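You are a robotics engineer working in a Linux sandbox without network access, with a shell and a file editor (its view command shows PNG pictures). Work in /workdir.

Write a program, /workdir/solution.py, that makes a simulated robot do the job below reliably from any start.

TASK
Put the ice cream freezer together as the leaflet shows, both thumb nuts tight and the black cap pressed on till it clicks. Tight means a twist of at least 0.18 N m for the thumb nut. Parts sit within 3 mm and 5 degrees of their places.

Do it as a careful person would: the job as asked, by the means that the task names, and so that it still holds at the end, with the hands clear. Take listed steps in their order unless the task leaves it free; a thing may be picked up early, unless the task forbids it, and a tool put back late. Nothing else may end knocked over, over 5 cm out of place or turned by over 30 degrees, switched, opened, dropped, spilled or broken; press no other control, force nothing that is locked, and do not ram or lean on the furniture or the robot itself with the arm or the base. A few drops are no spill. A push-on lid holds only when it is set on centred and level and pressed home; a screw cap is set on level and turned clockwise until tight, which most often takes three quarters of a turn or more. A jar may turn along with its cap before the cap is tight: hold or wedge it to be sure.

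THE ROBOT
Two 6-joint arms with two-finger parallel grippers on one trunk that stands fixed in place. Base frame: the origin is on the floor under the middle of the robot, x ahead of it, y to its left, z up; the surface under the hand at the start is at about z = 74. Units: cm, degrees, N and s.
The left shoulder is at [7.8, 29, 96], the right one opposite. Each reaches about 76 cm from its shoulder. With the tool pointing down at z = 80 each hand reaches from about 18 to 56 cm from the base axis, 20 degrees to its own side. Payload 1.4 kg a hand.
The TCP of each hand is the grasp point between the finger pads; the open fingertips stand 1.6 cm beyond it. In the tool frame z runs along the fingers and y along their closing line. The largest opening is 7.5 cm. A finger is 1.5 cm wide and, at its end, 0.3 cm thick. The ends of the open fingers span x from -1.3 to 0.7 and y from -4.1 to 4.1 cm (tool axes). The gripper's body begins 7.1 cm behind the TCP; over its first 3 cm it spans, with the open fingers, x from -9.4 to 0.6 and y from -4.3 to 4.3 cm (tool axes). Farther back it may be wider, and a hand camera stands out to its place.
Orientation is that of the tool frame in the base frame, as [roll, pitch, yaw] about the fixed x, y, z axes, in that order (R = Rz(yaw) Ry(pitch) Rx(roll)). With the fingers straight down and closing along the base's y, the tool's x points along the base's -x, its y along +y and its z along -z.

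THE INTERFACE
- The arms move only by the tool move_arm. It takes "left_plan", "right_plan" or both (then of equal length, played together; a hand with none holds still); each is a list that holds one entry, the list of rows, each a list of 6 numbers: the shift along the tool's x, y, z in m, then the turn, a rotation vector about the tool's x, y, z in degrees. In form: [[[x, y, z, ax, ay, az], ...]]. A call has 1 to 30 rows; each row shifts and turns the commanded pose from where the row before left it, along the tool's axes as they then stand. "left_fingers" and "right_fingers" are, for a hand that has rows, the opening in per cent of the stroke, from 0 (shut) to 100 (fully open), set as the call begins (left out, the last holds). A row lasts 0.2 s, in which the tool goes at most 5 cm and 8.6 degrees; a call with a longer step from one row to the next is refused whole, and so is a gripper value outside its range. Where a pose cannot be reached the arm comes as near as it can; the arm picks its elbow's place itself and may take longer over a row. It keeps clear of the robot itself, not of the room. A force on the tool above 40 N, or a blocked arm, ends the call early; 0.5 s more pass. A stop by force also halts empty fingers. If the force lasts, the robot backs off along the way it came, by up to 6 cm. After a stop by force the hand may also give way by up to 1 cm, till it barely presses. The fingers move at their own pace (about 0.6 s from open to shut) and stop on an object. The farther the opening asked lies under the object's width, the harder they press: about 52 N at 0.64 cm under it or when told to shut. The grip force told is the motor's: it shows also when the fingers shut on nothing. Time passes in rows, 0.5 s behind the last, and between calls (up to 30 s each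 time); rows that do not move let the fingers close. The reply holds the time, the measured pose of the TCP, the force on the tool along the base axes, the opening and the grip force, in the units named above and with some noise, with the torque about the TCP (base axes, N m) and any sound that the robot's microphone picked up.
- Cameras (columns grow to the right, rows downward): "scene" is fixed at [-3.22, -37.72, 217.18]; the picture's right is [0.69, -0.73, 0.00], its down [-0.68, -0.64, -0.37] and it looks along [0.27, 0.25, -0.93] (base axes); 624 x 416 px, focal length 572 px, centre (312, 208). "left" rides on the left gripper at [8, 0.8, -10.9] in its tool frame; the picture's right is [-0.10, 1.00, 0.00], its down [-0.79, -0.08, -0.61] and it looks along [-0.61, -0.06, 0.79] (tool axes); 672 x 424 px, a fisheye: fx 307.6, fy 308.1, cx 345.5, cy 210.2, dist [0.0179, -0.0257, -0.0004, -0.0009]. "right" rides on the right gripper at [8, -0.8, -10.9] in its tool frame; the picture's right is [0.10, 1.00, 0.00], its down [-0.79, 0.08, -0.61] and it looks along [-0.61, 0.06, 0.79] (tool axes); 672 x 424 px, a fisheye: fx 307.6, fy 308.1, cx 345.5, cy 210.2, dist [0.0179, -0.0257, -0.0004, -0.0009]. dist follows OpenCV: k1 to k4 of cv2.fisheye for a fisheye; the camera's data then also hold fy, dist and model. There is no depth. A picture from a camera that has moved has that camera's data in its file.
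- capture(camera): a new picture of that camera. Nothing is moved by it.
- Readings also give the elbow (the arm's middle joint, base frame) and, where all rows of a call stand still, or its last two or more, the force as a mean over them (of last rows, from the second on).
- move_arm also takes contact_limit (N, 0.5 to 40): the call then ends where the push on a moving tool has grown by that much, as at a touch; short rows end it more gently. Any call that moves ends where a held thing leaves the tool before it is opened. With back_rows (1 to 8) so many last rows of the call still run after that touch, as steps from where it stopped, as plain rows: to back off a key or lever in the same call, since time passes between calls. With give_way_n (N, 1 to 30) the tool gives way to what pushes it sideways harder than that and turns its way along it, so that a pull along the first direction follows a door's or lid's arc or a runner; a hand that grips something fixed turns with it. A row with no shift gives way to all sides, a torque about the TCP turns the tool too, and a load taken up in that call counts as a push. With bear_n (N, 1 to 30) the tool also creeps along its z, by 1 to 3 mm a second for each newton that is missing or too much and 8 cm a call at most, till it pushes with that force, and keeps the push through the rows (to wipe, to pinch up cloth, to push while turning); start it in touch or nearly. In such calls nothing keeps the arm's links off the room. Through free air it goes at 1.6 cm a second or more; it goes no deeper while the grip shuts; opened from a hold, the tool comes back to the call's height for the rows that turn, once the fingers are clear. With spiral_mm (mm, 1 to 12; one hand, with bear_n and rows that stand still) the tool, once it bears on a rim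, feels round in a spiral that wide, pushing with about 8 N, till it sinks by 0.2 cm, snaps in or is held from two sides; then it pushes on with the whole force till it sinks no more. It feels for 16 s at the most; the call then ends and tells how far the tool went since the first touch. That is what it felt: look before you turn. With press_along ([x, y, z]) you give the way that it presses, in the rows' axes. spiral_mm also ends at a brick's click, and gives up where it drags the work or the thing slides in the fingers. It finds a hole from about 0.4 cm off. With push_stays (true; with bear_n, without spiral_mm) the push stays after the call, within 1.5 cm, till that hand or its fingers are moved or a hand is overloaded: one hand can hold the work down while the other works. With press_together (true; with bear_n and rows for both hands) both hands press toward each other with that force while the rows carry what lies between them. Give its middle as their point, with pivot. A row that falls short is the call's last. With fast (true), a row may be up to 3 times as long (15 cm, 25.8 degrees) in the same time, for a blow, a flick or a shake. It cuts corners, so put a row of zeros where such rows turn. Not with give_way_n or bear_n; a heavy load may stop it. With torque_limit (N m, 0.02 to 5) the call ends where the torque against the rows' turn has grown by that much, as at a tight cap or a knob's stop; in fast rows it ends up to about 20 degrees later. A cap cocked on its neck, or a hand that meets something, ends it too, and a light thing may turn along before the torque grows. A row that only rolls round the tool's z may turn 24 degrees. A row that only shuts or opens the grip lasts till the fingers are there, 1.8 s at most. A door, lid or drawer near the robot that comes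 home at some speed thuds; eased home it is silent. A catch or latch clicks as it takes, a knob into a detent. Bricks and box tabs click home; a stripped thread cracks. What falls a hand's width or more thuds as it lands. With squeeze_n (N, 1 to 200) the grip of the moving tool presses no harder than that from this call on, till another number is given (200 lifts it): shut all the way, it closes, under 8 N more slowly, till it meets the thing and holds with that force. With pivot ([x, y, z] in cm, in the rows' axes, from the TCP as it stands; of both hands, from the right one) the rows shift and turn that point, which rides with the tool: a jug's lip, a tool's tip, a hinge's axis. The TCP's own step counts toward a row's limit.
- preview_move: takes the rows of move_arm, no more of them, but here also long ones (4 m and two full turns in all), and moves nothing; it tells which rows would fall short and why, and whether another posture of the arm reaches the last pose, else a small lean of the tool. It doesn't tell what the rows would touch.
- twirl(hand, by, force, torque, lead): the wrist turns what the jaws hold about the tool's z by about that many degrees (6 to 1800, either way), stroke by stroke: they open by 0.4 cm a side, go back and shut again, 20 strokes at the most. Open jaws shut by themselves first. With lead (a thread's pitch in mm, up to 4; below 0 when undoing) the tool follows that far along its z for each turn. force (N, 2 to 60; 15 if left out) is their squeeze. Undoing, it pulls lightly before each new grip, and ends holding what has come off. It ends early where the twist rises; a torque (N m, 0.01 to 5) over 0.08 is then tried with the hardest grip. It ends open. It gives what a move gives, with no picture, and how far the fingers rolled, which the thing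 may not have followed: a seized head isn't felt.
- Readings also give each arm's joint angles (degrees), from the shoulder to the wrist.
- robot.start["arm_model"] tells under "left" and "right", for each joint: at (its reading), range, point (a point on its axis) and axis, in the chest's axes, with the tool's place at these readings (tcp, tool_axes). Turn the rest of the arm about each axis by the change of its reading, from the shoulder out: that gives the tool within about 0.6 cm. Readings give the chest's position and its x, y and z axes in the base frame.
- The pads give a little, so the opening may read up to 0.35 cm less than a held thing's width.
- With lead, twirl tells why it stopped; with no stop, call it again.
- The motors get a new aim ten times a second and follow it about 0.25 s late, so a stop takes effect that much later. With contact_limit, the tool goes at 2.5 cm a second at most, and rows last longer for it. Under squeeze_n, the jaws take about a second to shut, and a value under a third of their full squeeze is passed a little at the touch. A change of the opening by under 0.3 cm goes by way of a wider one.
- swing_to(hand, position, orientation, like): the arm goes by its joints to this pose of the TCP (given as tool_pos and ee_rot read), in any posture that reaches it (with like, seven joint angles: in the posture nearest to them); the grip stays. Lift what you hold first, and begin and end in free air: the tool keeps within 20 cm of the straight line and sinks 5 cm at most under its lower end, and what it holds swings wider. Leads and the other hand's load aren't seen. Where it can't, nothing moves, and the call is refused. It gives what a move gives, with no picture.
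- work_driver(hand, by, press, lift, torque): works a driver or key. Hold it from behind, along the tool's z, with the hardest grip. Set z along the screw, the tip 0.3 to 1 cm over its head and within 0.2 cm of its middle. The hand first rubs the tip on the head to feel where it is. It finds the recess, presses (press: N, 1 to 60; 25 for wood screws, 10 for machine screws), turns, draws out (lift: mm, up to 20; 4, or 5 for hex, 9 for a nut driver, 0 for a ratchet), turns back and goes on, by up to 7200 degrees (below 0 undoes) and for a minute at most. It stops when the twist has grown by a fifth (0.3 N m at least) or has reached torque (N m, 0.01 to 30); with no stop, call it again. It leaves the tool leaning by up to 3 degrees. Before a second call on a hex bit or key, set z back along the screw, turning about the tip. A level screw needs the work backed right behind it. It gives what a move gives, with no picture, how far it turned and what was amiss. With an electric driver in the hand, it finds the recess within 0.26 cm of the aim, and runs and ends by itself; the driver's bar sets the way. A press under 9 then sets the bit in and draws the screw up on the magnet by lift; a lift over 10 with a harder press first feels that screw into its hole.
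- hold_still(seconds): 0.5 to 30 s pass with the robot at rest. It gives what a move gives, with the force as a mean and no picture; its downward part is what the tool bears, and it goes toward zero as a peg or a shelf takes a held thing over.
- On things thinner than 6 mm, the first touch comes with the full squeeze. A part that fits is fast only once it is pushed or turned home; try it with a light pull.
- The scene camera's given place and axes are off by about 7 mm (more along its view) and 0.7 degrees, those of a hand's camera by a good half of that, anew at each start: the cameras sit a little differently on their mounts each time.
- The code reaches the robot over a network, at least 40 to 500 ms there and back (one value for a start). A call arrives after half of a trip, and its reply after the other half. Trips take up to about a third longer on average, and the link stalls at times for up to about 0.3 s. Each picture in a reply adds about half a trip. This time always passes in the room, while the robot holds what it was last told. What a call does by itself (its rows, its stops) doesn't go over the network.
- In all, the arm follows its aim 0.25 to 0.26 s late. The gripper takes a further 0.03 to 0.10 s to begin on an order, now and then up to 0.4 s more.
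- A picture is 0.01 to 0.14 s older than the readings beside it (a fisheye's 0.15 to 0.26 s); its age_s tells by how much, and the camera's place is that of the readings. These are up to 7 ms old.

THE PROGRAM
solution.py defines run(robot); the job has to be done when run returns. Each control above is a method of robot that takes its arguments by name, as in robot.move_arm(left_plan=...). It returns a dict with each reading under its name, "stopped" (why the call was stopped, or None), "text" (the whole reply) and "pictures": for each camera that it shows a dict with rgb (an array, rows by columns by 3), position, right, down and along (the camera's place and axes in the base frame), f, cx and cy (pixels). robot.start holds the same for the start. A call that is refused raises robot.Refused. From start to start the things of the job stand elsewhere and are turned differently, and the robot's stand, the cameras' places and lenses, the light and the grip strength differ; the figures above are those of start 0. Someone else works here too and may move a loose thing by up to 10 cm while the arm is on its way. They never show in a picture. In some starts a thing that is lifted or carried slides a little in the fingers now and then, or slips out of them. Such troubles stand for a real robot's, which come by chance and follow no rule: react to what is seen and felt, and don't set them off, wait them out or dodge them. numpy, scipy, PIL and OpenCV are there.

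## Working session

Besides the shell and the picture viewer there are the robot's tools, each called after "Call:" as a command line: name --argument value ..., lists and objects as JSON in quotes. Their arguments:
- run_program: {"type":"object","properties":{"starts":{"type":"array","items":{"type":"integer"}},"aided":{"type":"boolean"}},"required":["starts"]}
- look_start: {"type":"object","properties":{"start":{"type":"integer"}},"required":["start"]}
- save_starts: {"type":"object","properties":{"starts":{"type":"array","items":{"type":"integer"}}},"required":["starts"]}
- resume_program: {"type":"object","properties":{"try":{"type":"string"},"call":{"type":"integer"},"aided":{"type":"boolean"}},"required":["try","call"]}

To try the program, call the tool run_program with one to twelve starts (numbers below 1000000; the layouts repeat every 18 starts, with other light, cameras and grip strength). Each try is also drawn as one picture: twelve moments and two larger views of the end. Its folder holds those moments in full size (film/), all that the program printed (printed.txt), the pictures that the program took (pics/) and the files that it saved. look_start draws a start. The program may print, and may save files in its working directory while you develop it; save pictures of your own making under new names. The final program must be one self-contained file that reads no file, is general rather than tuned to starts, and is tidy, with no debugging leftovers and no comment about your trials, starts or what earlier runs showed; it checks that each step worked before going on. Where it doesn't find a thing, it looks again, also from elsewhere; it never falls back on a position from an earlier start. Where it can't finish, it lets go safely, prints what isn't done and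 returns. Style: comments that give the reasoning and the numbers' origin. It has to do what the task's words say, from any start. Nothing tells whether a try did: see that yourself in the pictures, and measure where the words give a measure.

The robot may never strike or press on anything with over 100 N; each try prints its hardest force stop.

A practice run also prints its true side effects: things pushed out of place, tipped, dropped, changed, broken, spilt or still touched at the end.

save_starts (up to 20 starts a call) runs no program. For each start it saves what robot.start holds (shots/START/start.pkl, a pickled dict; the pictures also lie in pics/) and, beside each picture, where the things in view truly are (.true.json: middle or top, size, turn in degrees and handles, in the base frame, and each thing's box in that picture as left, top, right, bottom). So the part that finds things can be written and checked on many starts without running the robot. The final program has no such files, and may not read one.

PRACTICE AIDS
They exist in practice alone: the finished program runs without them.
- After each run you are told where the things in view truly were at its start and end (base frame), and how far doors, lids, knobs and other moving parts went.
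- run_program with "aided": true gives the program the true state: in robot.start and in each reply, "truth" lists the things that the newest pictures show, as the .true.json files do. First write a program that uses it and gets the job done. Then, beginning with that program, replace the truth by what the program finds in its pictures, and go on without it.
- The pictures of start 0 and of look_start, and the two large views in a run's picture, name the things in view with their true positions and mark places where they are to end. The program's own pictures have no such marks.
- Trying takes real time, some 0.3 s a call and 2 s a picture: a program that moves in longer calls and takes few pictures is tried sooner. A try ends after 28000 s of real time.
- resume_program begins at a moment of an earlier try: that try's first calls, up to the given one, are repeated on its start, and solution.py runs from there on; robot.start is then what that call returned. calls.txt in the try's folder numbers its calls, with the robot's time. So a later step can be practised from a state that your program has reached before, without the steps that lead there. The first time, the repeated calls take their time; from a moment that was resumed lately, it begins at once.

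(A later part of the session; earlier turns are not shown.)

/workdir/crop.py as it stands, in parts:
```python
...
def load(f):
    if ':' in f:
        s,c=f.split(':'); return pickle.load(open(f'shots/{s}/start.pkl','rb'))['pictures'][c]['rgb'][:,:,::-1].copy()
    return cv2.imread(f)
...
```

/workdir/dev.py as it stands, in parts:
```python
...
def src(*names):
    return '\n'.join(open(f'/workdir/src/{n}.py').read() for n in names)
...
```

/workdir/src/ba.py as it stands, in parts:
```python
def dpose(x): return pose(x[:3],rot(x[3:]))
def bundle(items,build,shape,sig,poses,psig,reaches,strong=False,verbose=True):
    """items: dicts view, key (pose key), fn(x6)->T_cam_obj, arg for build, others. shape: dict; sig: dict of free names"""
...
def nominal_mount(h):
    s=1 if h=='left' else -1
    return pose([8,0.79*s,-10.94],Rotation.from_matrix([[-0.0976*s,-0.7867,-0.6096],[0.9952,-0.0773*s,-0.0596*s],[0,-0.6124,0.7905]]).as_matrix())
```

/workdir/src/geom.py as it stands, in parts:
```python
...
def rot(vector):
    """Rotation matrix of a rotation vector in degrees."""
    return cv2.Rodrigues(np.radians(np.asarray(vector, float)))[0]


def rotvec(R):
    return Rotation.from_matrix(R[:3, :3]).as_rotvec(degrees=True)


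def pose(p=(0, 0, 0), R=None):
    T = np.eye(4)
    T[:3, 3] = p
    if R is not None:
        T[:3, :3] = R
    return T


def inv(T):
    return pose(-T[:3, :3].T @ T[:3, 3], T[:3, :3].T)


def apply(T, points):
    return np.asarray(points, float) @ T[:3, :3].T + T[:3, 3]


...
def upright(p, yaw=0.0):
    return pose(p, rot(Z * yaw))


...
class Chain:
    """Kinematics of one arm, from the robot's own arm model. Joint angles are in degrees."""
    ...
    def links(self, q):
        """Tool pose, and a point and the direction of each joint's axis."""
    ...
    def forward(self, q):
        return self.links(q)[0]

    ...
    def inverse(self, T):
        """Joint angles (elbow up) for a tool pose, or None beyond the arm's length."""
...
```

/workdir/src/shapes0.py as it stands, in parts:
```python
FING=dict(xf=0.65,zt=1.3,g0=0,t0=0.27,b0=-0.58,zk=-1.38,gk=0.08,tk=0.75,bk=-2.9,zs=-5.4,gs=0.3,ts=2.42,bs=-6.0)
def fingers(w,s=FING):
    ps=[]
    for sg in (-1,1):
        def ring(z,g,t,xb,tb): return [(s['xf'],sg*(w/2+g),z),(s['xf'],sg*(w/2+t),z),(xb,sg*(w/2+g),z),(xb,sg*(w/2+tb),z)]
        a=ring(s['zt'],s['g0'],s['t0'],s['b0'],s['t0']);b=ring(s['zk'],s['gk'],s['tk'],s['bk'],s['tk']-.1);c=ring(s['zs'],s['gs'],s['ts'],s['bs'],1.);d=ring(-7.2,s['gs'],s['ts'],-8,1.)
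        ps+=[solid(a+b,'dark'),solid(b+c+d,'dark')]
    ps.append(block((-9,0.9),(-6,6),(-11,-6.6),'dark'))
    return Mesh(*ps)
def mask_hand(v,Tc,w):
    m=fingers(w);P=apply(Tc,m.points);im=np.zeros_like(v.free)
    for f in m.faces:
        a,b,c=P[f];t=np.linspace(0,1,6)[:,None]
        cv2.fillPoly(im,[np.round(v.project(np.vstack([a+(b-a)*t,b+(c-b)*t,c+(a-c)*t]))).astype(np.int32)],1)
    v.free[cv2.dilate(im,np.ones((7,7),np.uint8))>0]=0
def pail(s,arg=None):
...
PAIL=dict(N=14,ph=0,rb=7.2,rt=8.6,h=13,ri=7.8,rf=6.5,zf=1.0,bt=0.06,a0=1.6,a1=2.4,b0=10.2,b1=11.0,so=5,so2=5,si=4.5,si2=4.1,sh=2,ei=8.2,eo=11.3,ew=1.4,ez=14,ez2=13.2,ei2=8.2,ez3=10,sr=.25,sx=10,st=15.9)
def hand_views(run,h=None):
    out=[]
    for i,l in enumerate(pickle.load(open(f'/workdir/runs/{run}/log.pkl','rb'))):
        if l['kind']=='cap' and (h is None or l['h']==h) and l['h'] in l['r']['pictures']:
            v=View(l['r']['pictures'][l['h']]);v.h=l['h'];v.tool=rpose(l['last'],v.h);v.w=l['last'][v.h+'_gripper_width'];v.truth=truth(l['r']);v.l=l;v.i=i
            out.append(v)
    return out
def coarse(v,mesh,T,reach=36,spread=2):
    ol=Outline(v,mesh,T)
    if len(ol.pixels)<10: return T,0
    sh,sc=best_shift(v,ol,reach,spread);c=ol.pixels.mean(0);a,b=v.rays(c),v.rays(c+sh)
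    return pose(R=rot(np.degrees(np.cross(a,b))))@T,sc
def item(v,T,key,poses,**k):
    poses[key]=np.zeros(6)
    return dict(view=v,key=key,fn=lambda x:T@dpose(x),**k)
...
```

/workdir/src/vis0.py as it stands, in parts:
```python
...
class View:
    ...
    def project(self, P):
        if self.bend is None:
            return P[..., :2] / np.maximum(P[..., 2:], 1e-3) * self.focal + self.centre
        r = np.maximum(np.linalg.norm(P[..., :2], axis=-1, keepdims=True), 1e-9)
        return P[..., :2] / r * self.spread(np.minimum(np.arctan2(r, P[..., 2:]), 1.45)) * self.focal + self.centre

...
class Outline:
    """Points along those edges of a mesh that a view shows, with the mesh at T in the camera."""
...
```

View /workdir/v/a.png

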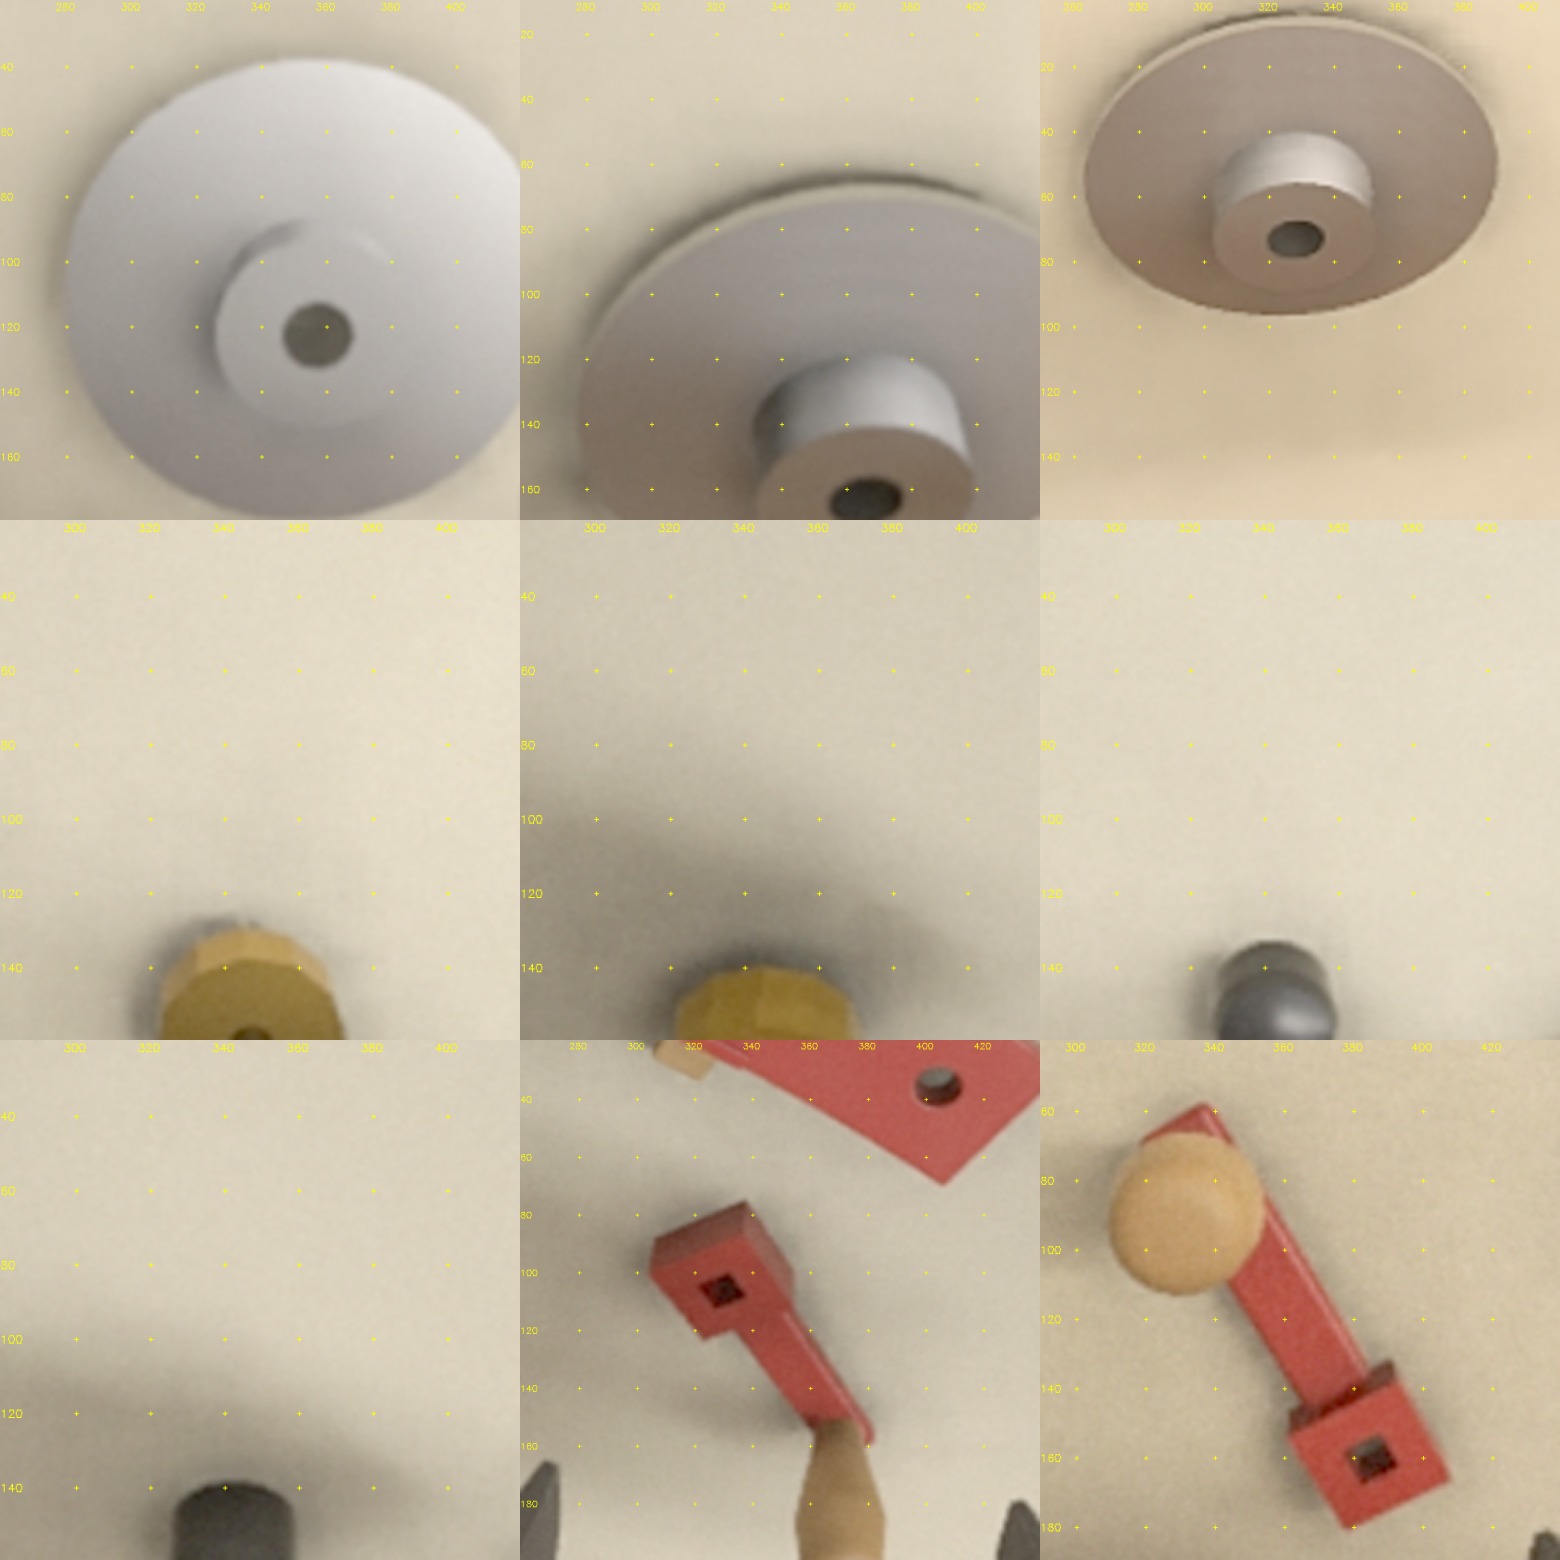

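```bash
cd /workdir; cat >> src/shapes0.py <<'E'
PAIL.update(N=16,ph=0,rb=7.55,rt=8.6,h=12.89,ri=7.69,rf=6.77,zf=1.17,bt=0.01,a0=1.66,a1=2.63,b0=9.72,b1=10.67,so=4.97,so2=4.97,si=4.11,si2=4.11,sh=2.11,ei=8.3,ew=1.3,ez=14.19,ez2=13.41,ei2=8.27,ez3=9.35,sr=.23,sx=10,st=15.9)
FING.update(xf=.655,zt=1.25,zk=-1.42)
def fit6(v,mesh,T,reaches=(8,6,4,3,2,2),psig=[1]*3+[3]*3,**k):
    poses={};it=item(v,T,0,poses);bundle([it],lambda s,a:mesh,{},{},poses,psig,reaches,verbose=False,**k)
    return T@dpose(poses[0]),it
def mount_from(V):
    h=V[0].h;M=nominal_mount(h);poses={0:np.zeros(6)};items=[]
    for v in V:
        import copy;u=copy.copy(v);u.free=v.free.copy();u.free[285:]=0
        items.append(dict(view=u,key=0,arg=v.w,fn=lambda x:inv(pose(M[:3,3]+x[:3],rot(x[3:])@M[:3,:3]))))
    bundle(items,lambda s,w:fingers(w),{},{},poses,[.35]*3+[.3]*3,[14,10,8,6,4,3,2,2],strong=True,verbose=False)
    x=poses[0];print('mount',h,x);return pose(M[:3,3]+x[:3],rot(x[3:])@M[:3,:3])
E
cat > t4.py <<'E'
from dev import *
exec(src('geom','exp_base','vis0','ba','shapes0'))
d=pickle.load(open('shots/2/start.pkl','rb'));mesh=pail(PAIL)
for h in ['left','right']:
    V=hand_views('004_start2',h);M=mount_from([v for v in V if v.w>1][::3]);ch=Chain(d['arm_model'][h],np.array([0,0,96.]))
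    for i,v in enumerate(V):
        if 'freezer pail' not in v.truth: continue
        mask_hand(v,inv(M),v.w);Tp=upright((45,15.7,74),29)
        T,sc=coarse(v,mesh,inv(v.pose)@Tp);T,sc=coarse(v,mesh,T,6,2)
        if len(Outline(v,mesh,T).pixels)<150: continue
        T,it=fit6(v,mesh,T)
        tool=Tp@inv(T)@inv(M);qr=ch.inverse(v.tool);qt=ch.inverse(tool)
        print(h[0],i,len(it['w']),'%.2f'%np.mean(it['w']*(abs(it['off'])<1)),'dp',tool[:3,3]-v.tool[:3,3],'dr',rotvec(tool@inv(v.tool)),'q',qr.round(0),'dq',None if qt is None else qt-qr,'c-q',(ch.inverse(v.l['cmd'])-qr).round(1))
E
python3 t4.py
```

```text
mount left [-0.13  0.15  0.21  0.03 -0.25 -0.37]
l 0 1363 0.77 dp [ 0.14  0.52 -0.47] dr [ 4.98  1.25 -2.88] q [22. 18. 85. 62. 90.  2.] dq [ 1.1   2.72 -2.66  2.87  3.6  -2.71] c-q [-0.3  0.5 -0.5  0.   0.  -0.6]
l 1 1337 0.77 dp [ 0.21  0.7  -0.5 ] dr [ 4.95  1.28 -2.7 ] q [22. 18. 86. 62. 91.  2.] dq [ 0.79  2.72 -2.51  2.74  3.56 -2.75] c-q [ 0.1 -0.5  0.2  0.4  0.2  0.3]
l 2 1273 0.78 dp [ 0.22  0.76 -0.49] dr [ 5.    1.19 -2.85] q [23. 17. 86. 63. 92.  3.] dq [ 0.76  2.61 -2.26  2.55  3.62 -2.86] c-q [ 0.2 -0.8  0.3  0.2  0.4  0.2]
l 3 1285 0.77 dp [ 0.12  0.56 -0.45] dr [ 5.03  1.19 -2.99] q [23. 17. 86. 63. 92.  2.] dq [ 1.12  2.58 -2.35  2.68  3.68 -2.7 ] c-q [-0.2  0.2 -0.5 -0.2 -0.3 -0.2]
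l 4 1351 0.75 dp [ 0.14  0.56 -0.46] dr [ 5.06  1.33 -2.96] q [22. 18. 85. 62. 91.  2.] dq [ 1.08  2.76 -2.69  2.95  3.65 -2.8 ] c-q [-0.2  0.5 -0.5 -0.3 -0.3 -0.3]
l 5 1388 0.75 dp [ 0.1   0.49 -0.48] dr [ 5.09  1.38 -2.91] q [21. 19. 84. 61. 90.  1.] dq [ 1.2   2.81 -2.86  3.11  3.7  -2.7 ] c-q [-0.2  0.5 -0.4 -0.4 -0.2 -0.4]
l 6 1224 0.77 dp [ 0.09  0.49 -0.52] dr [ 5.02  1.38 -2.83] q [20. 20. 83. 60. 89. -1.] dq [ 1.15  2.77 -2.83  3.07  3.65 -2.73] c-q [-0.2  0.6 -0.3 -0.6 -0.2 -0.3]
l 7 1282 0.75 dp [ 0.14  0.66 -0.53] dr [ 5.01  1.39 -2.65] q [20. 20. 84. 61. 89. -0.] dq [ 0.9   2.76 -2.75  3.01  3.64 -2.73] c-q [ 0.2 -0.5  0.2  0.1  0.2  0.2]
l 8 1425 0.73 dp [ 0.19  0.68 -0.53] dr [ 5.05  1.45 -2.75] q [21. 19. 84. 61. 90.  1.] dq [ 0.85  2.91 -2.87  3.08  3.6  -2.83] c-q [ 0.2 -0.8  0.4  0.5  0.4  0.4]
l 9 1345 0.76 dp [ 0.22  0.73 -0.53] dr [ 5.03  1.26 -2.76] q [22. 19. 85. 63. 91.  2.] dq [ 0.79  2.74 -2.48  2.7   3.64 -2.81] c-q [ 0.1 -1.   0.6  0.1  0.3  0.2]
l 10 1291 0.75 dp [ 0.2   0.75 -0.49] dr [ 4.99  1.3  -2.86] q [23. 17. 86. 63. 92.  3.] dq [ 0.77  2.69 -2.39  2.71  3.55 -2.88] c-q [ 0.2 -0.9  0.6  0.4  0.6  0.4]
l 11 1382 0.75 dp [ 0.11  0.51 -0.48] dr [ 5.11  1.43 -2.9 ] q [20. 19. 84. 61. 89.  0.] dq [ 1.15  2.86 -2.94  3.18  3.69 -2.75] c-q [-0.1  0.7 -0.5 -0.4 -0.1 -0.3]
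l 12 1415 0.74 dp [ 0.18  0.69 -0.53] dr [ 5.01  1.42 -2.73] q [21. 19. 85. 61. 90.  1.] dq [ 0.83  2.83 -2.75  3.    3.58 -2.81] c-q [ 0.3 -0.8 -0.1  0.8  0.4  0.4]
l 13 1025 0.89 dp [ 0.2   0.61 -0.28] dr [ 4.64  1.39 -3.24] q [21. 39. 57. 79. 90.  1.] dq [ 0.84  3.7  -5.2   4.42  3.62 -2.67] c-q [ 0.1  0.6 -0.7  0.6  0.1  0.2]
l 14 1183 0.79 dp [ 0.2   0.68 -0.77] dr [ 5.17  1.23 -2.03] q [21. 14. 98. 44. 90.  1.] dq [ 0.78  2.72 -2.23  2.47  3.54 -2.82] c-q [ 0.1 -1.2  1.1 -0.9  0.3  0.2]
l 15 1115 0.81 dp [ 0.41  0.67 -1.24] dr [ 5.39  1.12 -0.63] q [ 22. -10. 132.  14.  91.   1.] dq [ 0.73  3.28 -1.25  0.89  3.42 -3.04] c-q [ 0.2 -0.7  0.4 -0.4  0.3  0.1]
l 16 1011 0.51 dp [ 0.13  0.65 -0.55] dr [5.35 1.5  2.31] q [ 26.  16.  93.  51. 106.  38.] dq [ 0.98  3.59 -3.72  4.53  4.89  2.  ] c-q [ 0.2  0.8 -0.9  0.6  0.5  0.3]
l 17 1239 0.76 dp [ 0.16  0.29 -0.75] dr [ 4.77  0.83 -2.34] q [ 16.  14.  95.  51.  75. -36.] dq [ 1.39  2.49 -2.12  2.32  3.81 -2.37] c-q [-0.   0.6 -0.4  0.3 -0.2 -0.4]
l 18 1224 0.82 dp [ 0.44  0.55 -0.47] dr [ 5.47  0.89 -2.36] q [ 28.  11. 102.  48.  92. -62.] dq [ 0.69  2.91 -2.28  2.55  3.67 -2.92] c-q [ 0.4 -0.7  0.3 -0.4  0.5 -0.2]
l 19 1077 0.46 dp [-0.13  0.08  0.01] dr [ 4.29  3.31 -1.6 ] q [13. 14. 97. 50. 88. 63.] dq [ 1.33  3.6  -6.05  6.69  3.15 -1.24] c-q [-0.3 -0.9  0.7 -0.6 -0.3  0.3]
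l 20 1214 0.76 dp [ 0.13  0.68 -0.46] dr [ 5.    1.34 -2.69] q [21. 15. 79. 71. 90.  2.] dq [ 0.92  2.58 -2.39  2.81  3.61 -2.7 ] c-q [ 0.2  0.3 -0.3  0.2  0.4 -0.5]
l 21 1210 0.78 dp [ 0.13  0.68 -0.46] dr [ 5.02  1.31 -2.63] q [21. 15. 79. 71. 90.  2.] dq [ 0.93  2.56 -2.34  2.78  3.66 -2.64] c-q [ 0.1  0.3 -0.3  0.2  0.3 -0.4]
l 22 1200 0.79 dp [ 0.16  0.65 -0.43] dr [ 5.08  1.32 -2.73] q [21. 15. 79. 71. 90.  1.] dq [ 0.99  2.68 -2.57  2.91  3.71 -2.68] c-q [ 0.2  0.2 -0.2  0.2  0.3 -0.2]
l 23 1202 0.77 dp [ 0.17  0.67 -0.46] dr [ 5.11  1.4  -2.61] q [21. 15. 79. 71. 90.  1.] dq [ 0.94  2.77 -2.62  2.96  3.71 -2.63] c-q [ 0.1  0.2 -0.2  0.2  0.2 -0.2]
l 24 1219 0.79 dp [ 0.16  0.67 -0.44] dr [ 5.06  1.31 -2.75] q [21. 15. 79. 71. 90.  2.] dq [ 0.95  2.65 -2.5   2.86  3.68 -2.73] c-q [ 0.1  0.1 -0.1  0.   0.2 -0.3]
l 25 1217 0.78 dp [ 0.1   0.63 -0.47] dr [ 5.06  1.27 -2.83] q [21. 15. 79. 71. 90.  1.] dq [ 1.05  2.49 -2.23  2.69  3.7  -2.72] c-q [ 0.3  0.   0.1 -0.1  0.3 -0.1]
l 26 1099 0.87 dp [-0.28  0.   -0.49] dr [ 2.64  3.59 -3.22] q [-6. 52. 41. 83. 90.  1.] dq [ 1.25  4.93 -7.55  5.86  2.92 -2.08] c-q [ 0.2  0.6 -1.   4.1 -0.2  0.3]
l 27 928 0.87 dp [-0.27  0.02 -0.75] dr [ 3.4   3.41 -1.72] q [-6. 17. 99. 40. 90.  1.] dq [ 1.49  2.34 -1.93  2.61  3.33 -1.65] c-q [ 0.3 -1.1  1.  -0.5  0.3  0.3]
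l 28 943 0.90 dp [-0.14  0.1  -0.2 ] dr [ 2.46  2.77 -3.48] q [-9. 15. 93. 72. 90.  1.] dq [ 1.64  1.93 -1.51  1.93  2.85 -1.79] c-q [ 0.3  0.5 -0.5  0.2 -0.2  0.4]
l 29 959 0.89 dp [-0.22  0.11 -0.71] dr [ 3.1   3.33 -2.69] q [ -8.  -5. 118.  48.  90.   1.] dq [ 1.84  2.4  -0.87  1.31  3.08 -1.89] c-q [ 0.3 -0.7  0.6 -0.5  0.4  0.1]
l 30 1013 0.89 dp [-0.05  0.36 -1.19] dr [ 3.44  3.3  -1.39] q [ -8. -29. 142.  27.  91.   2.] dq [ 1.56  3.18 -0.06 -0.35  3.1  -2.22] c-q [ 0.1 -0.4  0.5 -0.5  0.3  0. ]
mount right [-0.07 -0.23 -0.16 -0.02 -0.15  0.21]
r 0 1134 0.88 dp [ 0.26 -0.73 -0.87] dr [-1.4   1.58  3.2 ] q [51. 24. 80. 41. 91.  1.] dq [-1.46  1.04 -0.33  1.41 -2.86 -3.69] c-q [-0.2  0.5 -0.2 -0.4 -0.1 -0.4]
r 1 1111 0.87 dp [ 0.41 -0.87 -0.9 ] dr [-1.4   1.71  3.1 ] q [51. 24. 81. 41. 91.  1.] dq [-1.75  1.09 -0.34  1.45 -3.01 -3.83] c-q [ 0.4 -0.5  0.4  0.5  0.5  0.5]
r 2 1068 0.88 dp [ 0.39 -0.86 -0.88] dr [-1.42  1.85  3.09] q [52. 23. 82. 43. 92.  2.] dq [-1.75  1.11 -0.37  1.49 -3.   -3.83] c-q [ 0.4 -1.   0.5  0.2  0.6  0.5]
r 3 1083 0.87 dp [ 0.2  -0.71 -0.84] dr [-1.47  1.79  3.32] q [52. 23. 82. 42. 92.  2.] dq [-1.41  1.11 -0.48  1.61 -2.91 -3.76] c-q [-0.2 -0.  -0.6 -0.2 -0.3 -0.2]
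r 4 1124 0.88 dp [ 0.2  -0.69 -0.87] dr [-1.46  1.54  3.28] q [51. 24. 80. 41. 91.  1.] dq [-1.33  1.05 -0.32  1.42 -2.75 -3.71] c-q [-0.2  0.5 -0.1 -0.7 -0.2 -0.4]
r 5 1141 0.86 dp [ 0.2  -0.67 -0.86] dr [-1.39  1.63  3.31] q [50. 25. 80. 40. 90.  0.] dq [-1.36  1.14 -0.54  1.6  -2.91 -3.68] c-q [-0.4  0.5 -0.5 -0.7 -0.6 -0.3]
r 6 1027 0.87 dp [ 0.26 -0.65 -0.92] dr [-1.24  1.6   3.29] q [49. 26. 78. 39. 89. -1.] dq [-1.42  1.23 -0.53  1.46 -3.04 -3.63] c-q [-0.3  0.5 -0.3 -0.7 -0.4 -0.4]
r 7 1124 0.89 dp [ 0.44 -0.84 -0.93] dr [-1.34  1.71  3.17] q [49. 26. 79. 39. 89. -0.] dq [-1.75  1.31 -0.68  1.66 -3.12 -3.84] c-q [ 0.3 -0.5  0.   0.3  0.4  0.2]
r 8 1144 0.88 dp [ 0.42 -0.85 -0.94] dr [-1.38  1.76  3.13] q [50. 25. 80. 40. 90.  1.] dq [-1.75  1.25 -0.54  1.57 -3.09 -3.81] c-q [ 0.3 -0.8  0.1  0.8  0.4  0.3]
r 9 1105 0.88 dp [ 0.36 -0.85 -0.87] dr [-1.47  1.75  3.12] q [51. 24. 81. 42. 91.  1.] dq [-1.66  1.15 -0.5   1.63 -2.91 -3.81] c-q [ 0.4 -0.9  0.3  0.2  0.7  0.5]
r 10 1069 0.88 dp [ 0.4  -0.87 -0.9 ] dr [-1.48  1.82  3.16] q [52. 23. 82. 42. 92.  3.] dq [-1.76  1.11 -0.33  1.47 -3.03 -3.92] c-q [ 0.3 -0.7  0.1  0.6  0.5  0.2]
r 11 1141 0.87 dp [ 0.23 -0.68 -0.85] dr [-1.35  1.57  3.34] q [50. 24. 80. 40. 90.  0.] dq [-1.41  1.12 -0.51  1.56 -2.94 -3.74] c-q [-0.2  0.7 -0.6 -0.6 -0.1 -0.2]
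r 12 1137 0.88 dp [ 0.42 -0.83 -0.96] dr [-1.35  1.85  3.2 ] q [50. 25. 80. 40. 90.  1.] dq [-1.77  1.35 -0.62  1.61 -3.17 -3.87] c-q [ 0.4 -0.7 -0.3  0.5  0.6  0.4]
r 13 635 0.92 dp [ 0.25 -0.56 -0.67] dr [2.48 2.19 2.18] q [16. 55. 59. 66. 90.  0.] dq [-1.51  2.77 -3.34  2.17 -2.95 -3.7 ] c-q [ 0.2  1.2 -1.3  0.8  0.2  0.5]
r 14 612 0.93 dp [ 0.21 -0.46 -1.06] dr [1.14 2.22 2.91] q [ 16.  29. 108.  19.  90.   1.] dq [-1.65  2.66 -1.93  1.19 -3.34 -3.53] c-q [ 0.1 -1.2  0.5 -0.2  0.1  0.1]
r 16 638 0.95 dp [ 0.24 -0.78 -1.  ] dr [0.59 2.39 2.74] q [25. 57. 57. 41. 91.  1.] dq [-1.53  2.77 -3.44  2.66 -3.14 -3.26] c-q [ 0.3  0.8 -0.6  0.1 -0.3 -0.2]
r 17 487 0.96 dp [ 0.63 -0.58 -0.65] dr [2.04 2.35 2.68] q [24. 48. 81. 51. 90.  0.] dq [-1.77  2.81 -3.31  1.97 -2.81 -4.44] c-q [ 0.2  1.1 -1.2  0.9  0.1  0.5]
r 18 419 0.82 dp [ 0.58 -0.62 -1.15] dr [0.92 2.04 3.5 ] q [ 25.  28. 118.  10.  90.   1.] dq [-2.26  3.08 -2.15  0.71 -3.8  -4.65] c-q [ 0.2 -1.   0.6 -0.6  0.2  0.5]
r 19 530 0.96 dp [ 0.19 -0.33 -0.64] dr [2.29 2.02 1.92] q [15. 45. 86. 49. 90.  1.] dq [-1.33  2.25 -2.2   1.42 -2.71 -3.26] c-q [ 0.2  0.6 -0.5  0.4  0.2  0.3]
r 20 513 0.88 dp [-0.55 -0.33 -1.04] dr [1.1  2.08 1.61] q [ 15.  26. 122.   8.  90.   1.] dq [-1.19  1.59  0.17  0.01 -2.58 -1.94] c-q [ 0.2 -1.   0.4 -0.2  0.3  0.4]
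r 21 738 0.90 dp [ 0.54 -0.49 -0.96] dr [1.12 2.11 3.5 ] q [ 15.  16. 115.  26.  90.   1.] dq [-2.03  3.09 -2.13  0.93 -3.64 -4.46] c-q [ 0.2 -0.7 -0.4  0.1  0.3  0.4]
r 22 740 0.91 dp [ 0.45 -0.49 -0.99] dr [1.18 2.16 3.37] q [ 15.  16. 115.  26.  90.   1.] dq [-2.01  2.98 -1.9   0.84 -3.66 -4.3 ] c-q [ 0.2 -0.7 -0.4  0.1  0.3  0.4]
r 23 738 0.90 dp [ 0.38 -0.49 -0.99] dr [1.19 2.15 3.28] q [ 15.  16. 115.  26.  90.   1.] dq [-1.99  2.84 -1.71  0.76 -3.62 -4.18] c-q [ 0.2 -0.7 -0.3 -0.   0.3  0.4]
r 24 741 0.90 dp [ 0.56 -0.48 -0.97] dr [1.15 2.04 3.49] q [ 15.  16. 115.  26.  90.   1.] dq [-2.02  3.09 -2.07  0.79 -3.66 -4.43] c-q [ 0.1 -0.7 -0.3 -0.   0.3  0.4]
r 25 739 0.90 dp [ 0.45 -0.47 -0.97] dr [1.17 2.04 3.34] q [ 15.  16. 115.  26.  90.   1.] dq [-1.95  2.88 -1.79  0.71 -3.59 -4.23] c-q [ 0.2 -0.7 -0.2 -0.1  0.3  0.4]
```

```bash
cd /workdir; cat > src/errfit.py <<'E'
from scipy.optimize import least_squares
def collect(run,start,Tp):
    d=pickle.load(open(f'shots/{start%18}/start.pkl','rb'));mesh=pail(PAIL);D={}
    for h in ['left','right']:
        V=hand_views(run,h)
        if not V: continue
        M=mount_from([v for v in V if v.w>1][::3]);ch=Chain(d['arm_model'][h],np.array([0,0,96.]));D[h]=dict(M=M,ch=ch,obs=[])
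        for i,v in enumerate(V):
            if 'freezer pail' not in v.truth: continue
            mask_hand(v,inv(M),v.w)
            T,sc=coarse(v,mesh,inv(v.pose)@Tp);T,sc=coarse(v,mesh,T,6,2)
            if len(Outline(v,mesh,T).pixels)<300: continue
            T,it=fit6(v,mesh,T,(10,8,6,4,3,2,2))
            if np.mean(it['w']*(abs(it['off'])<1))<0.7: continue
            ol=it['ol'];J=np.array([np.sum((v.project(apply(T@dpose(np.eye(6)[k]*1e-3),ol.points))-v.project(apply(T,ol.points)))*ol.normals,1)/1e-3 for k in range(6)]).T
            H=J.T@(J*it['w'][:,None])/0.3**2*30/len(J)
            D[h]['obs'].append(dict(T=T,C=np.linalg.inv(H),q=ch.inverse(v.tool),c=ch.inverse(v.l['cmd']),F=np.r_[v.l['last'][h+'_contact_force'],v.l['last'][h+'_ft_torque']],i=i))
    return D
def gravity(ch,q):
    T,P,A=ch.links(q)
    ms=[(1.5,(P[1]+P[2])/2,1),(1.0,(P[2]+P[3])/2,2),(0.45,(P[3]+P[4])/2,3),(0.35,P[5],4),(0.75,apply(T,[-3.5,0,-9.5]),5)]
    return np.array([sum(A[j]@np.cross((c-P[j])/100,[0,0,-9.81*m]) for m,c,k in ms if k>=j) for j in range(6)])
E
cat > t5.py <<'E'
from dev import *
exec(src('geom','exp_base','vis0','ba','shapes0','errfit'))
Tp=upright((45,15.7,74),29)
if not os.path.exists('v/D4.pkl'):
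    D=collect('004_start2',2,Tp);pickle.dump({h:dict(M=d['M'],obs=d['obs']) for h,d in D.items()},open('v/D4.pkl','wb'))
D=pickle.load(open('v/D4.pkl','rb'));d=pickle.load(open('shots/2/start.pkl','rb'))
for h in D:
  ch=Chain(d['arm_model'][h],np.array([0,0,96.]));M=D[h]['M'];obs=D[h]['obs']
  for o in obs: o['g']=gravity(ch,o['q'])
  for name,sig in [('off',[3]*6+[0]*6+[0]*6+[0]*6),('tool',[0]*6+[1]*3+[4]*3+[0]*12),('off+tool',[2]*6+[1]*3+[4]*3+[0]*12),('off+mnt+sag+bl',[3]*6+[.05]*3+[.2]*3+[0,.2,.2,1,1,1]+[.3]*6),('all',[1]*6+[1]*3+[4]*3+[0,.2,.2,1,1,1]+[.3]*6)]:
    sig=np.array(sig,float)
    def res(z,raw=False):
        x=z*sig;out=[];R=[]
        for o in obs:
            q=o['q']+x[:6]+x[12:18]*o['g']-x[18:24]*np.tanh((o['c']-o['q'])/0.15)
            tool=ch.forward(q)@dpose(x[6:12]);E=inv(o['T'])@inv(tool@M)@Tp;e=np.r_[E[:3,3],rotvec(E)]
            out.append(np.linalg.solve(np.linalg.cholesky(o['C']+np.diag([.02]*3+[.05]*3)**2),e))
            E=inv(tool)@Tp@inv(o['T'])@inv(M);R.append(np.r_[E[:3,3],rotvec(E)])
        return np.array(R) if raw else np.r_[np.concatenate(out),z]
    r=least_squares(res,np.zeros(24));R=res(r.x,True)
    print(h,name,'cost',round(r.cost),len(obs),'rms',R.std(0));print('    ',(r.x*sig).reshape(4,6).round(2).tolist())
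E
python3 t5.py
```

```text
mount left [-0.13  0.15  0.21  0.03 -0.25 -0.37]
mount right [-0.07 -0.23 -0.16 -0.02 -0.15  0.21]
left off cost 4260 30 rms [0.16 0.23 0.23 0.3  0.18 0.17]
     [[0.79, 2.17, -1.75, 2.31, 3.25, -2.91], [0.0, 0.0, 0.0, 0.0, 0.0, 0.0], [0.0, 0.0, 0.0, 0.0, 0.0, 0.0], [0.0, 0.0, 0.0, 0.0, 0.0, 0.0]]
left tool cost 11935 30 rms [0.17 0.22 0.18 1.   0.88 0.2 ]
     [[0.0, 0.0, 0.0, 0.0, 0.0, 0.0], [0.27, 0.6, 0.47, -2.95, 2.82, 3.76], [0.0, 0.0, 0.0, 0.0, 0.0, 0.0], [0.0, 0.0, 0.0, 0.0, 0.0, 0.0]]
left off+tool cost 3864 30 rms [0.14 0.24 0.22 0.41 0.25 0.17]
     [[0.38, 1.14, -0.37, 1.19, 2.76, -0.67], [-0.19, 0.03, 0.02, -0.42, 0.92, 2.67], [0.0, 0.0, 0.0, 0.0, 0.0, 0.0], [0.0, 0.0, 0.0, 0.0, 0.0, 0.0]]
left off+mnt+sag+bl cost 2319 30 rms [0.11 0.2  0.12 0.35 0.34 0.25]
     [[0.66, 3.18, -8.32, 3.11, 3.13, -2.87], [0.03, -0.09, 0.09, -0.08, 0.16, 0.12], [-0.0, -0.09, 1.07, -0.76, -0.78, 2.31], [-0.19, 0.02, -0.03, 0.02, -0.33, -0.28]]
left all cost 2353 30 rms [0.11 0.2  0.12 0.36 0.36 0.25]
     [[0.63, 3.04, -7.3, 3.01, 3.09, -0.19], [0.02, 0.11, 0.15, -0.11, 0.22, 2.83], [0.0, -0.09, 0.89, -0.52, -0.58, 2.36], [-0.19, 0.02, -0.03, 0.02, -0.34, -0.28]]
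right off cost 1326 25 rms [0.34 0.15 0.3  0.24 0.28 0.24]
     [[-1.53, 1.56, -0.98, 1.7, -2.81, -2.92], [0.0, 0.0, 0.0, 0.0, 0.0, 0.0], [0.0, 0.0, 0.0, 0.0, 0.0, 0.0], [0.0, 0.0, 0.0, 0.0, 0.0, 0.0]]
right tool cost 2265 25 rms [0.39 0.15 0.23 0.36 0.3  0.25]
     [[0.0, 0.0, 0.0, 0.0, 0.0, 0.0], [0.74, -0.75, 0.53, -2.44, 2.14, -1.48], [0.0, 0.0, 0.0, 0.0, 0.0, 0.0], [0.0, 0.0, 0.0, 0.0, 0.0, 0.0]]
right off+tool cost 1081 25 rms [0.36 0.17 0.23 0.26 0.27 0.25]
     [[-1.93, 0.61, -0.79, 6.41, -4.27, -0.77], [-1.76, -0.31, 0.92, 1.28, -3.94, -2.69], [0.0, 0.0, 0.0, 0.0, 0.0, 0.0], [0.0, 0.0, 0.0, 0.0, 0.0, 0.0]]
right off+mnt+sag+bl cost 461 25 rms [0.21 0.11 0.23 0.27 0.23 0.23]
     [[-1.45, 1.39, -1.4, 1.38, -2.87, -3.32], [0.08, -0.04, 0.47, 0.06, -0.08, 0.04], [0.0, -0.02, -0.01, 1.48, -0.62, 0.04], [0.11, 0.01, -0.01, -0.05, -0.03, 0.03]]
right all cost 328 25 rms [0.22 0.12 0.16 0.29 0.27 0.26]
     [[-1.79, -1.66, 0.07, 1.95, -3.16, -0.23], [-0.28, -0.18, 1.52, 0.05, -0.16, -3.43], [0.0, 0.09, -0.07, 1.9, 0.35, 0.0], [0.08, 0.02, -0.02, -0.01, -0.09, -0.11]]
```

```bash
cd /workdir; cat > t5.py <<'E'
from dev import *
exec(src('geom','exp_base','vis0','ba','shapes0','errfit'))
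Tp0=upright((45,15.7,74),29)
D=pickle.load(open('v/D4.pkl','rb'));d=pickle.load(open('shots/2/start.pkl','rb'))
for h in D:
  ch=Chain(d['arm_model'][h],np.array([0,0,96.]));M=D[h]['M'];obs=D[h]['obs']
  for o in obs: o['g']=gravity(ch,o['q'])
  for name,sig in [('off+mnt+sag+bl',[3]*6+[.05]*3+[.2]*3+[0,.1,.1,.5,.5,.5]+[.3]*6+[.03]*3+[0,0,.3])]:
    sig=np.array(sig,float)
    def res(z,raw=False):
        x=z*sig;out=[];R=[];Tp=Tp0@dpose(x[24:])
        for o in obs:
            q=o['q']+x[:6]+x[12:18]*o['g']-x[18:24]*np.tanh((o['c']-o['q'])/0.15)
            tool=ch.forward(q)@dpose(x[6:12]);E=inv(o['T'])@inv(tool@M)@Tp;e=np.r_[E[:3,3],rotvec(E)]
            out.append(np.linalg.solve(np.linalg.cholesky(o['C']+np.diag([.02]*3+[.05]*3)**2),e))
            t2=Tp@inv(o['T'])@inv(M);R.append(np.r_[t2[:3,3]-tool[:3,3],rotvec(t2@inv(tool))])
        return np.array(R) if raw else np.r_[np.concatenate(out),z]
    r=least_squares(res,np.zeros(30),loss='cauchy',f_scale=2);R=res(r.x,True)
    print(h,name,'cost',round(r.cost),len(obs),'rms',R.std(0));print('    ',(r.x*sig).reshape(5,6).round(2).tolist())
    for o,rr in zip(obs,R):
        if o['i']>10: print(o['i'],rr,o['q'].round(0),o['g'].round(1),np.sqrt(np.diag(o['C'])))
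E
python3 t5.py
```

```text
left off+mnt+sag+bl cost 172 30 rms [0.04 0.08 0.05 0.27 0.13 0.16]
     [[0.94, -1.82, 0.04, 3.8, 3.54, -2.69], [-0.05, -0.03, 0.01, -0.03, -0.03, 0.04], [0.0, 0.1, 0.02, 0.23, 0.01, 0.02], [0.14, 0.05, -0.02, 0.03, 0.01, -0.03], [-1.04, 1.24, 0.98, 0.0, 0.0, 0.06]]
11 [-0.   -0.03  0.01  0.13  0.06 -0.02] [20. 19. 84. 61. 89.  0.] [ 0.   8.3  5.5  0.5  0.  -0. ] [0.02 0.02 0.02 0.08 0.08 0.12]
12 [-0.03  0.02 -0.    0.05  0.01 -0.06] [21. 19. 85. 61. 90.  1.] [ 0.   8.3  5.5  0.4  0.  -0. ] [0.02 0.02 0.02 0.08 0.08 0.13]
13 [-0.02  0.07 -0.01 -0.03 -0.19  0.14] [21. 39. 57. 79. 90.  1.] [ 0.  10.5  5.2  0.2  0.  -0. ] [0.01 0.01 0.02 0.08 0.09 0.09]
14 [ 0.01  0.03 -0.02 -0.05 -0.17 -0.  ] [21. 14. 98. 44. 90.  1.] [ 0.   7.8  5.7  0.7 -0.  -0. ] [0.01 0.02 0.01 0.07 0.07 0.1 ]
15 [ 0.01  0.02 -0.02  0.11 -0.02 -0.2 ] [ 22. -10. 132.  14.  91.   1.] [ 0.   4.4  6.   1.1 -0.  -0. ] [0.02 0.02 0.01 0.08 0.07 0.16]
17 [-0.01 -0.05 -0.01  0.08 -0.16  0.08] [ 16.  14.  95.  51.  75. -36.] [0.  7.7 5.6 0.6 0.1 0. ] [0.02 0.02 0.02 0.08 0.08 0.12]
18 [ 0.01 -0.08 -0.02  0.24  0.05  0.06] [ 28.  11. 102.  48.  92. -62.] [ 0.   7.2  5.6  0.6 -0.1  0. ] [0.01 0.01 0.02 0.07 0.09 0.12]
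19 [-0.03  0.    0.    0.02 -0.09 -0.08] [13. 14. 97. 50. 88. 63.] [ 0.   7.7  5.6  0.6  0.1 -0. ] [0.02 0.01 0.01 0.08 0.07 0.13]
20 [-0.   -0.06  0.02  0.07  0.1   0.02] [21. 15. 79. 71. 90.  2.] [ 0.   7.7  5.4  0.4  0.  -0. ] [0.02 0.02 0.03 0.09 0.1  0.15]
21 [-0.   -0.06  0.01  0.09  0.06  0.11] [21. 15. 79. 71. 90.  2.] [ 0.   7.7  5.4  0.4  0.  -0. ] [0.02 0.02 0.03 0.09 0.1  0.14]
22 [ 0.02 -0.09  0.05  0.15  0.06 -0.01] [21. 15. 79. 71. 90.  1.] [ 0.   7.7  5.4  0.4  0.  -0. ] [0.02 0.02 0.03 0.09 0.1  0.13]
23 [ 0.04 -0.05  0.02  0.17  0.14  0.13] [21. 15. 79. 71. 90.  1.] [ 0.   7.7  5.4  0.4  0.  -0. ] [0.02 0.02 0.03 0.09 0.1  0.13]
24 [ 0.04 -0.06  0.03  0.1   0.02  0.  ] [21. 15. 79. 71. 90.  2.] [ 0.   7.7  5.4  0.4  0.  -0. ] [0.02 0.02 0.03 0.09 0.1  0.13]
25 [-0.01 -0.12  0.03  0.1  -0.07 -0.13] [21. 15. 79. 71. 90.  1.] [ 0.   7.7  5.4  0.4  0.  -0. ] [0.02 0.02 0.03 0.09 0.1  0.15]
26 [-0.19  0.16 -0.23 -0.66 -0.08  0.21] [-6. 52. 41. 83. 90.  1.] [ 0.  11.8  5.1  0.1 -0.   0. ] [0.02 0.02 0.03 0.07 0.09 0.2 ]
27 [-0.09  0.12  0.01 -0.58 -0.28  0.26] [-6. 17. 99. 40. 90.  1.] [ 0.   8.1  5.6  0.7 -0.  -0. ] [0.03 0.03 0.03 0.05 0.11 0.19]
28 [ 0.02  0.1  -0.06 -0.63 -0.53  0.14] [-9. 15. 93. 72. 90.  1.] [ 0.   7.2  5.1  0.  -0.   0. ] [0.02 0.03 0.04 0.08 0.12 0.28]
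29 [ 0.03  0.1  -0.04 -0.69 -0.11 -0.36] [ -8.  -5. 118.  48.  90.   1.] [ 0.   4.8  5.6  0.6 -0.  -0. ] [0.02 0.03 0.03 0.08 0.1  0.34]
30 [ 0.05  0.29  0.01 -0.68 -0.02 -0.55] [ -8. -29. 142.  27.  91.   2.] [ 0.   1.9  6.   1.  -0.  -0. ] [0.02 0.03 0.02 0.08 0.09 0.35]
right off+mnt+sag+bl cost 104 25 rms [0.15 0.06 0.09 0.24 0.09 0.25]
     [[-1.59, -0.59, -0.48, 2.08, -3.14, -3.16], [-0.03, 0.03, 0.42, 0.28, 0.28, -0.04], [-0.0, 0.05, -0.08, 0.97, -0.16, 0.0], [0.16, 0.01, -0.01, -0.04, 0.05, 0.09], [-0.15, -0.0, 0.77, 0.0, 0.0, -0.57]]
11 [-0.02  0.03  0.03 -0.17 -0.16  0.03] [50. 24. 80. 40. 90.  0.] [ 0.   9.6  6.   1.   0.  -0. ] [0.02 0.02 0.02 0.1  0.07 0.11]
12 [-0.    0.05 -0.05 -0.13  0.02  0.02] [50. 25. 80. 40. 90.  1.] [ 0.   9.6  6.   0.9  0.  -0. ] [0.02 0.02 0.02 0.1  0.07 0.11]
13 [ 0.02  0.02 -0.02  0.05  0.09  0.04] [16. 55. 59. 66. 90.  0.] [ 0. 12.  5.  0.  0. -0.] [0.04 0.03 0.03 0.15 0.12 0.38]
14 [-0.09  0.02 -0.18  0.34  0.03 -0.11] [ 16.  29. 108.  19.  90.   1.] [ 0.   9.1  4.9  0.7 -0.   0. ] [0.04 0.03 0.02 0.12 0.1  0.4 ]
16 [-0.07  0.11 -0.09  0.29 -0.   -0.09] [25. 57. 57. 41. 91.  1.] [ 0.  12.9  5.7  0.7 -0.   0. ] [0.04 0.02 0.02 0.11 0.12 0.3 ]
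17 [ 0.3  -0.05  0.01 -0.03 -0.08  0.55] [24. 48. 81. 51. 90.  0.] [ 0.  11.   4.7  0.   0.  -0. ] [0.03 0.05 0.02 0.13 0.12 0.39]
18 [ 0.26 -0.16 -0.27  0.56 -0.3   0.54] [ 25.  28. 118.  10.  90.   1.] [ 0.   8.5  4.4  0.7 -0.   0. ] [0.03 0.05 0.05 0.25 0.34 0.28]
19 [-0.13  0.11  0.03 -0.2  -0.05 -0.22] [15. 45. 86. 49. 90.  1.] [ 0.  10.6  4.6  0.   0.  -0. ] [0.05 0.04 0.03 0.18 0.13 0.51]
20 [-0.34  0.04 -0.13  0.28 -0.12 -0.55] [ 15.  26. 122.   8.  90.   1.] [ 0.   8.1  4.3  0.7 -0.  -0. ] [0.04 0.03 0.03 0.18 0.14 0.31]
21 [ 0.25 -0.07 -0.15  0.27 -0.    0.41] [ 15.  16. 115.  26.  90.   1.] [ 0.   7.5  5.2  0.7 -0.  -0. ] [0.04 0.04 0.02 0.12 0.1  0.23]
22 [ 0.21 -0.06 -0.18  0.32  0.04  0.38] [ 15.  16. 115.  26.  90.   1.] [ 0.   7.5  5.2  0.7 -0.  -0. ] [0.04 0.04 0.02 0.12 0.1  0.23]
23 [ 0.13 -0.06 -0.18  0.32  0.04  0.26] [ 15.  16. 115.  26.  90.   1.] [ 0.   7.5  5.2  0.7 -0.  -0. ] [0.04 0.04 0.02 0.12 0.09 0.23]
24 [ 0.29 -0.08 -0.16  0.3  -0.05  0.43] [ 15.  16. 115.  26.  90.   1.] [ 0.   7.5  5.2  0.7 -0.  -0. ] [0.04 0.04 0.02 0.12 0.09 0.22]
25 [ 0.17 -0.06 -0.16  0.31 -0.01  0.27] [ 15.  16. 115.  26.  90.   1.] [ 0.   7.5  5.2  0.7 -0.  -0. ] [0.04 0.04 0.02 0.12 0.09 0.22]
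```

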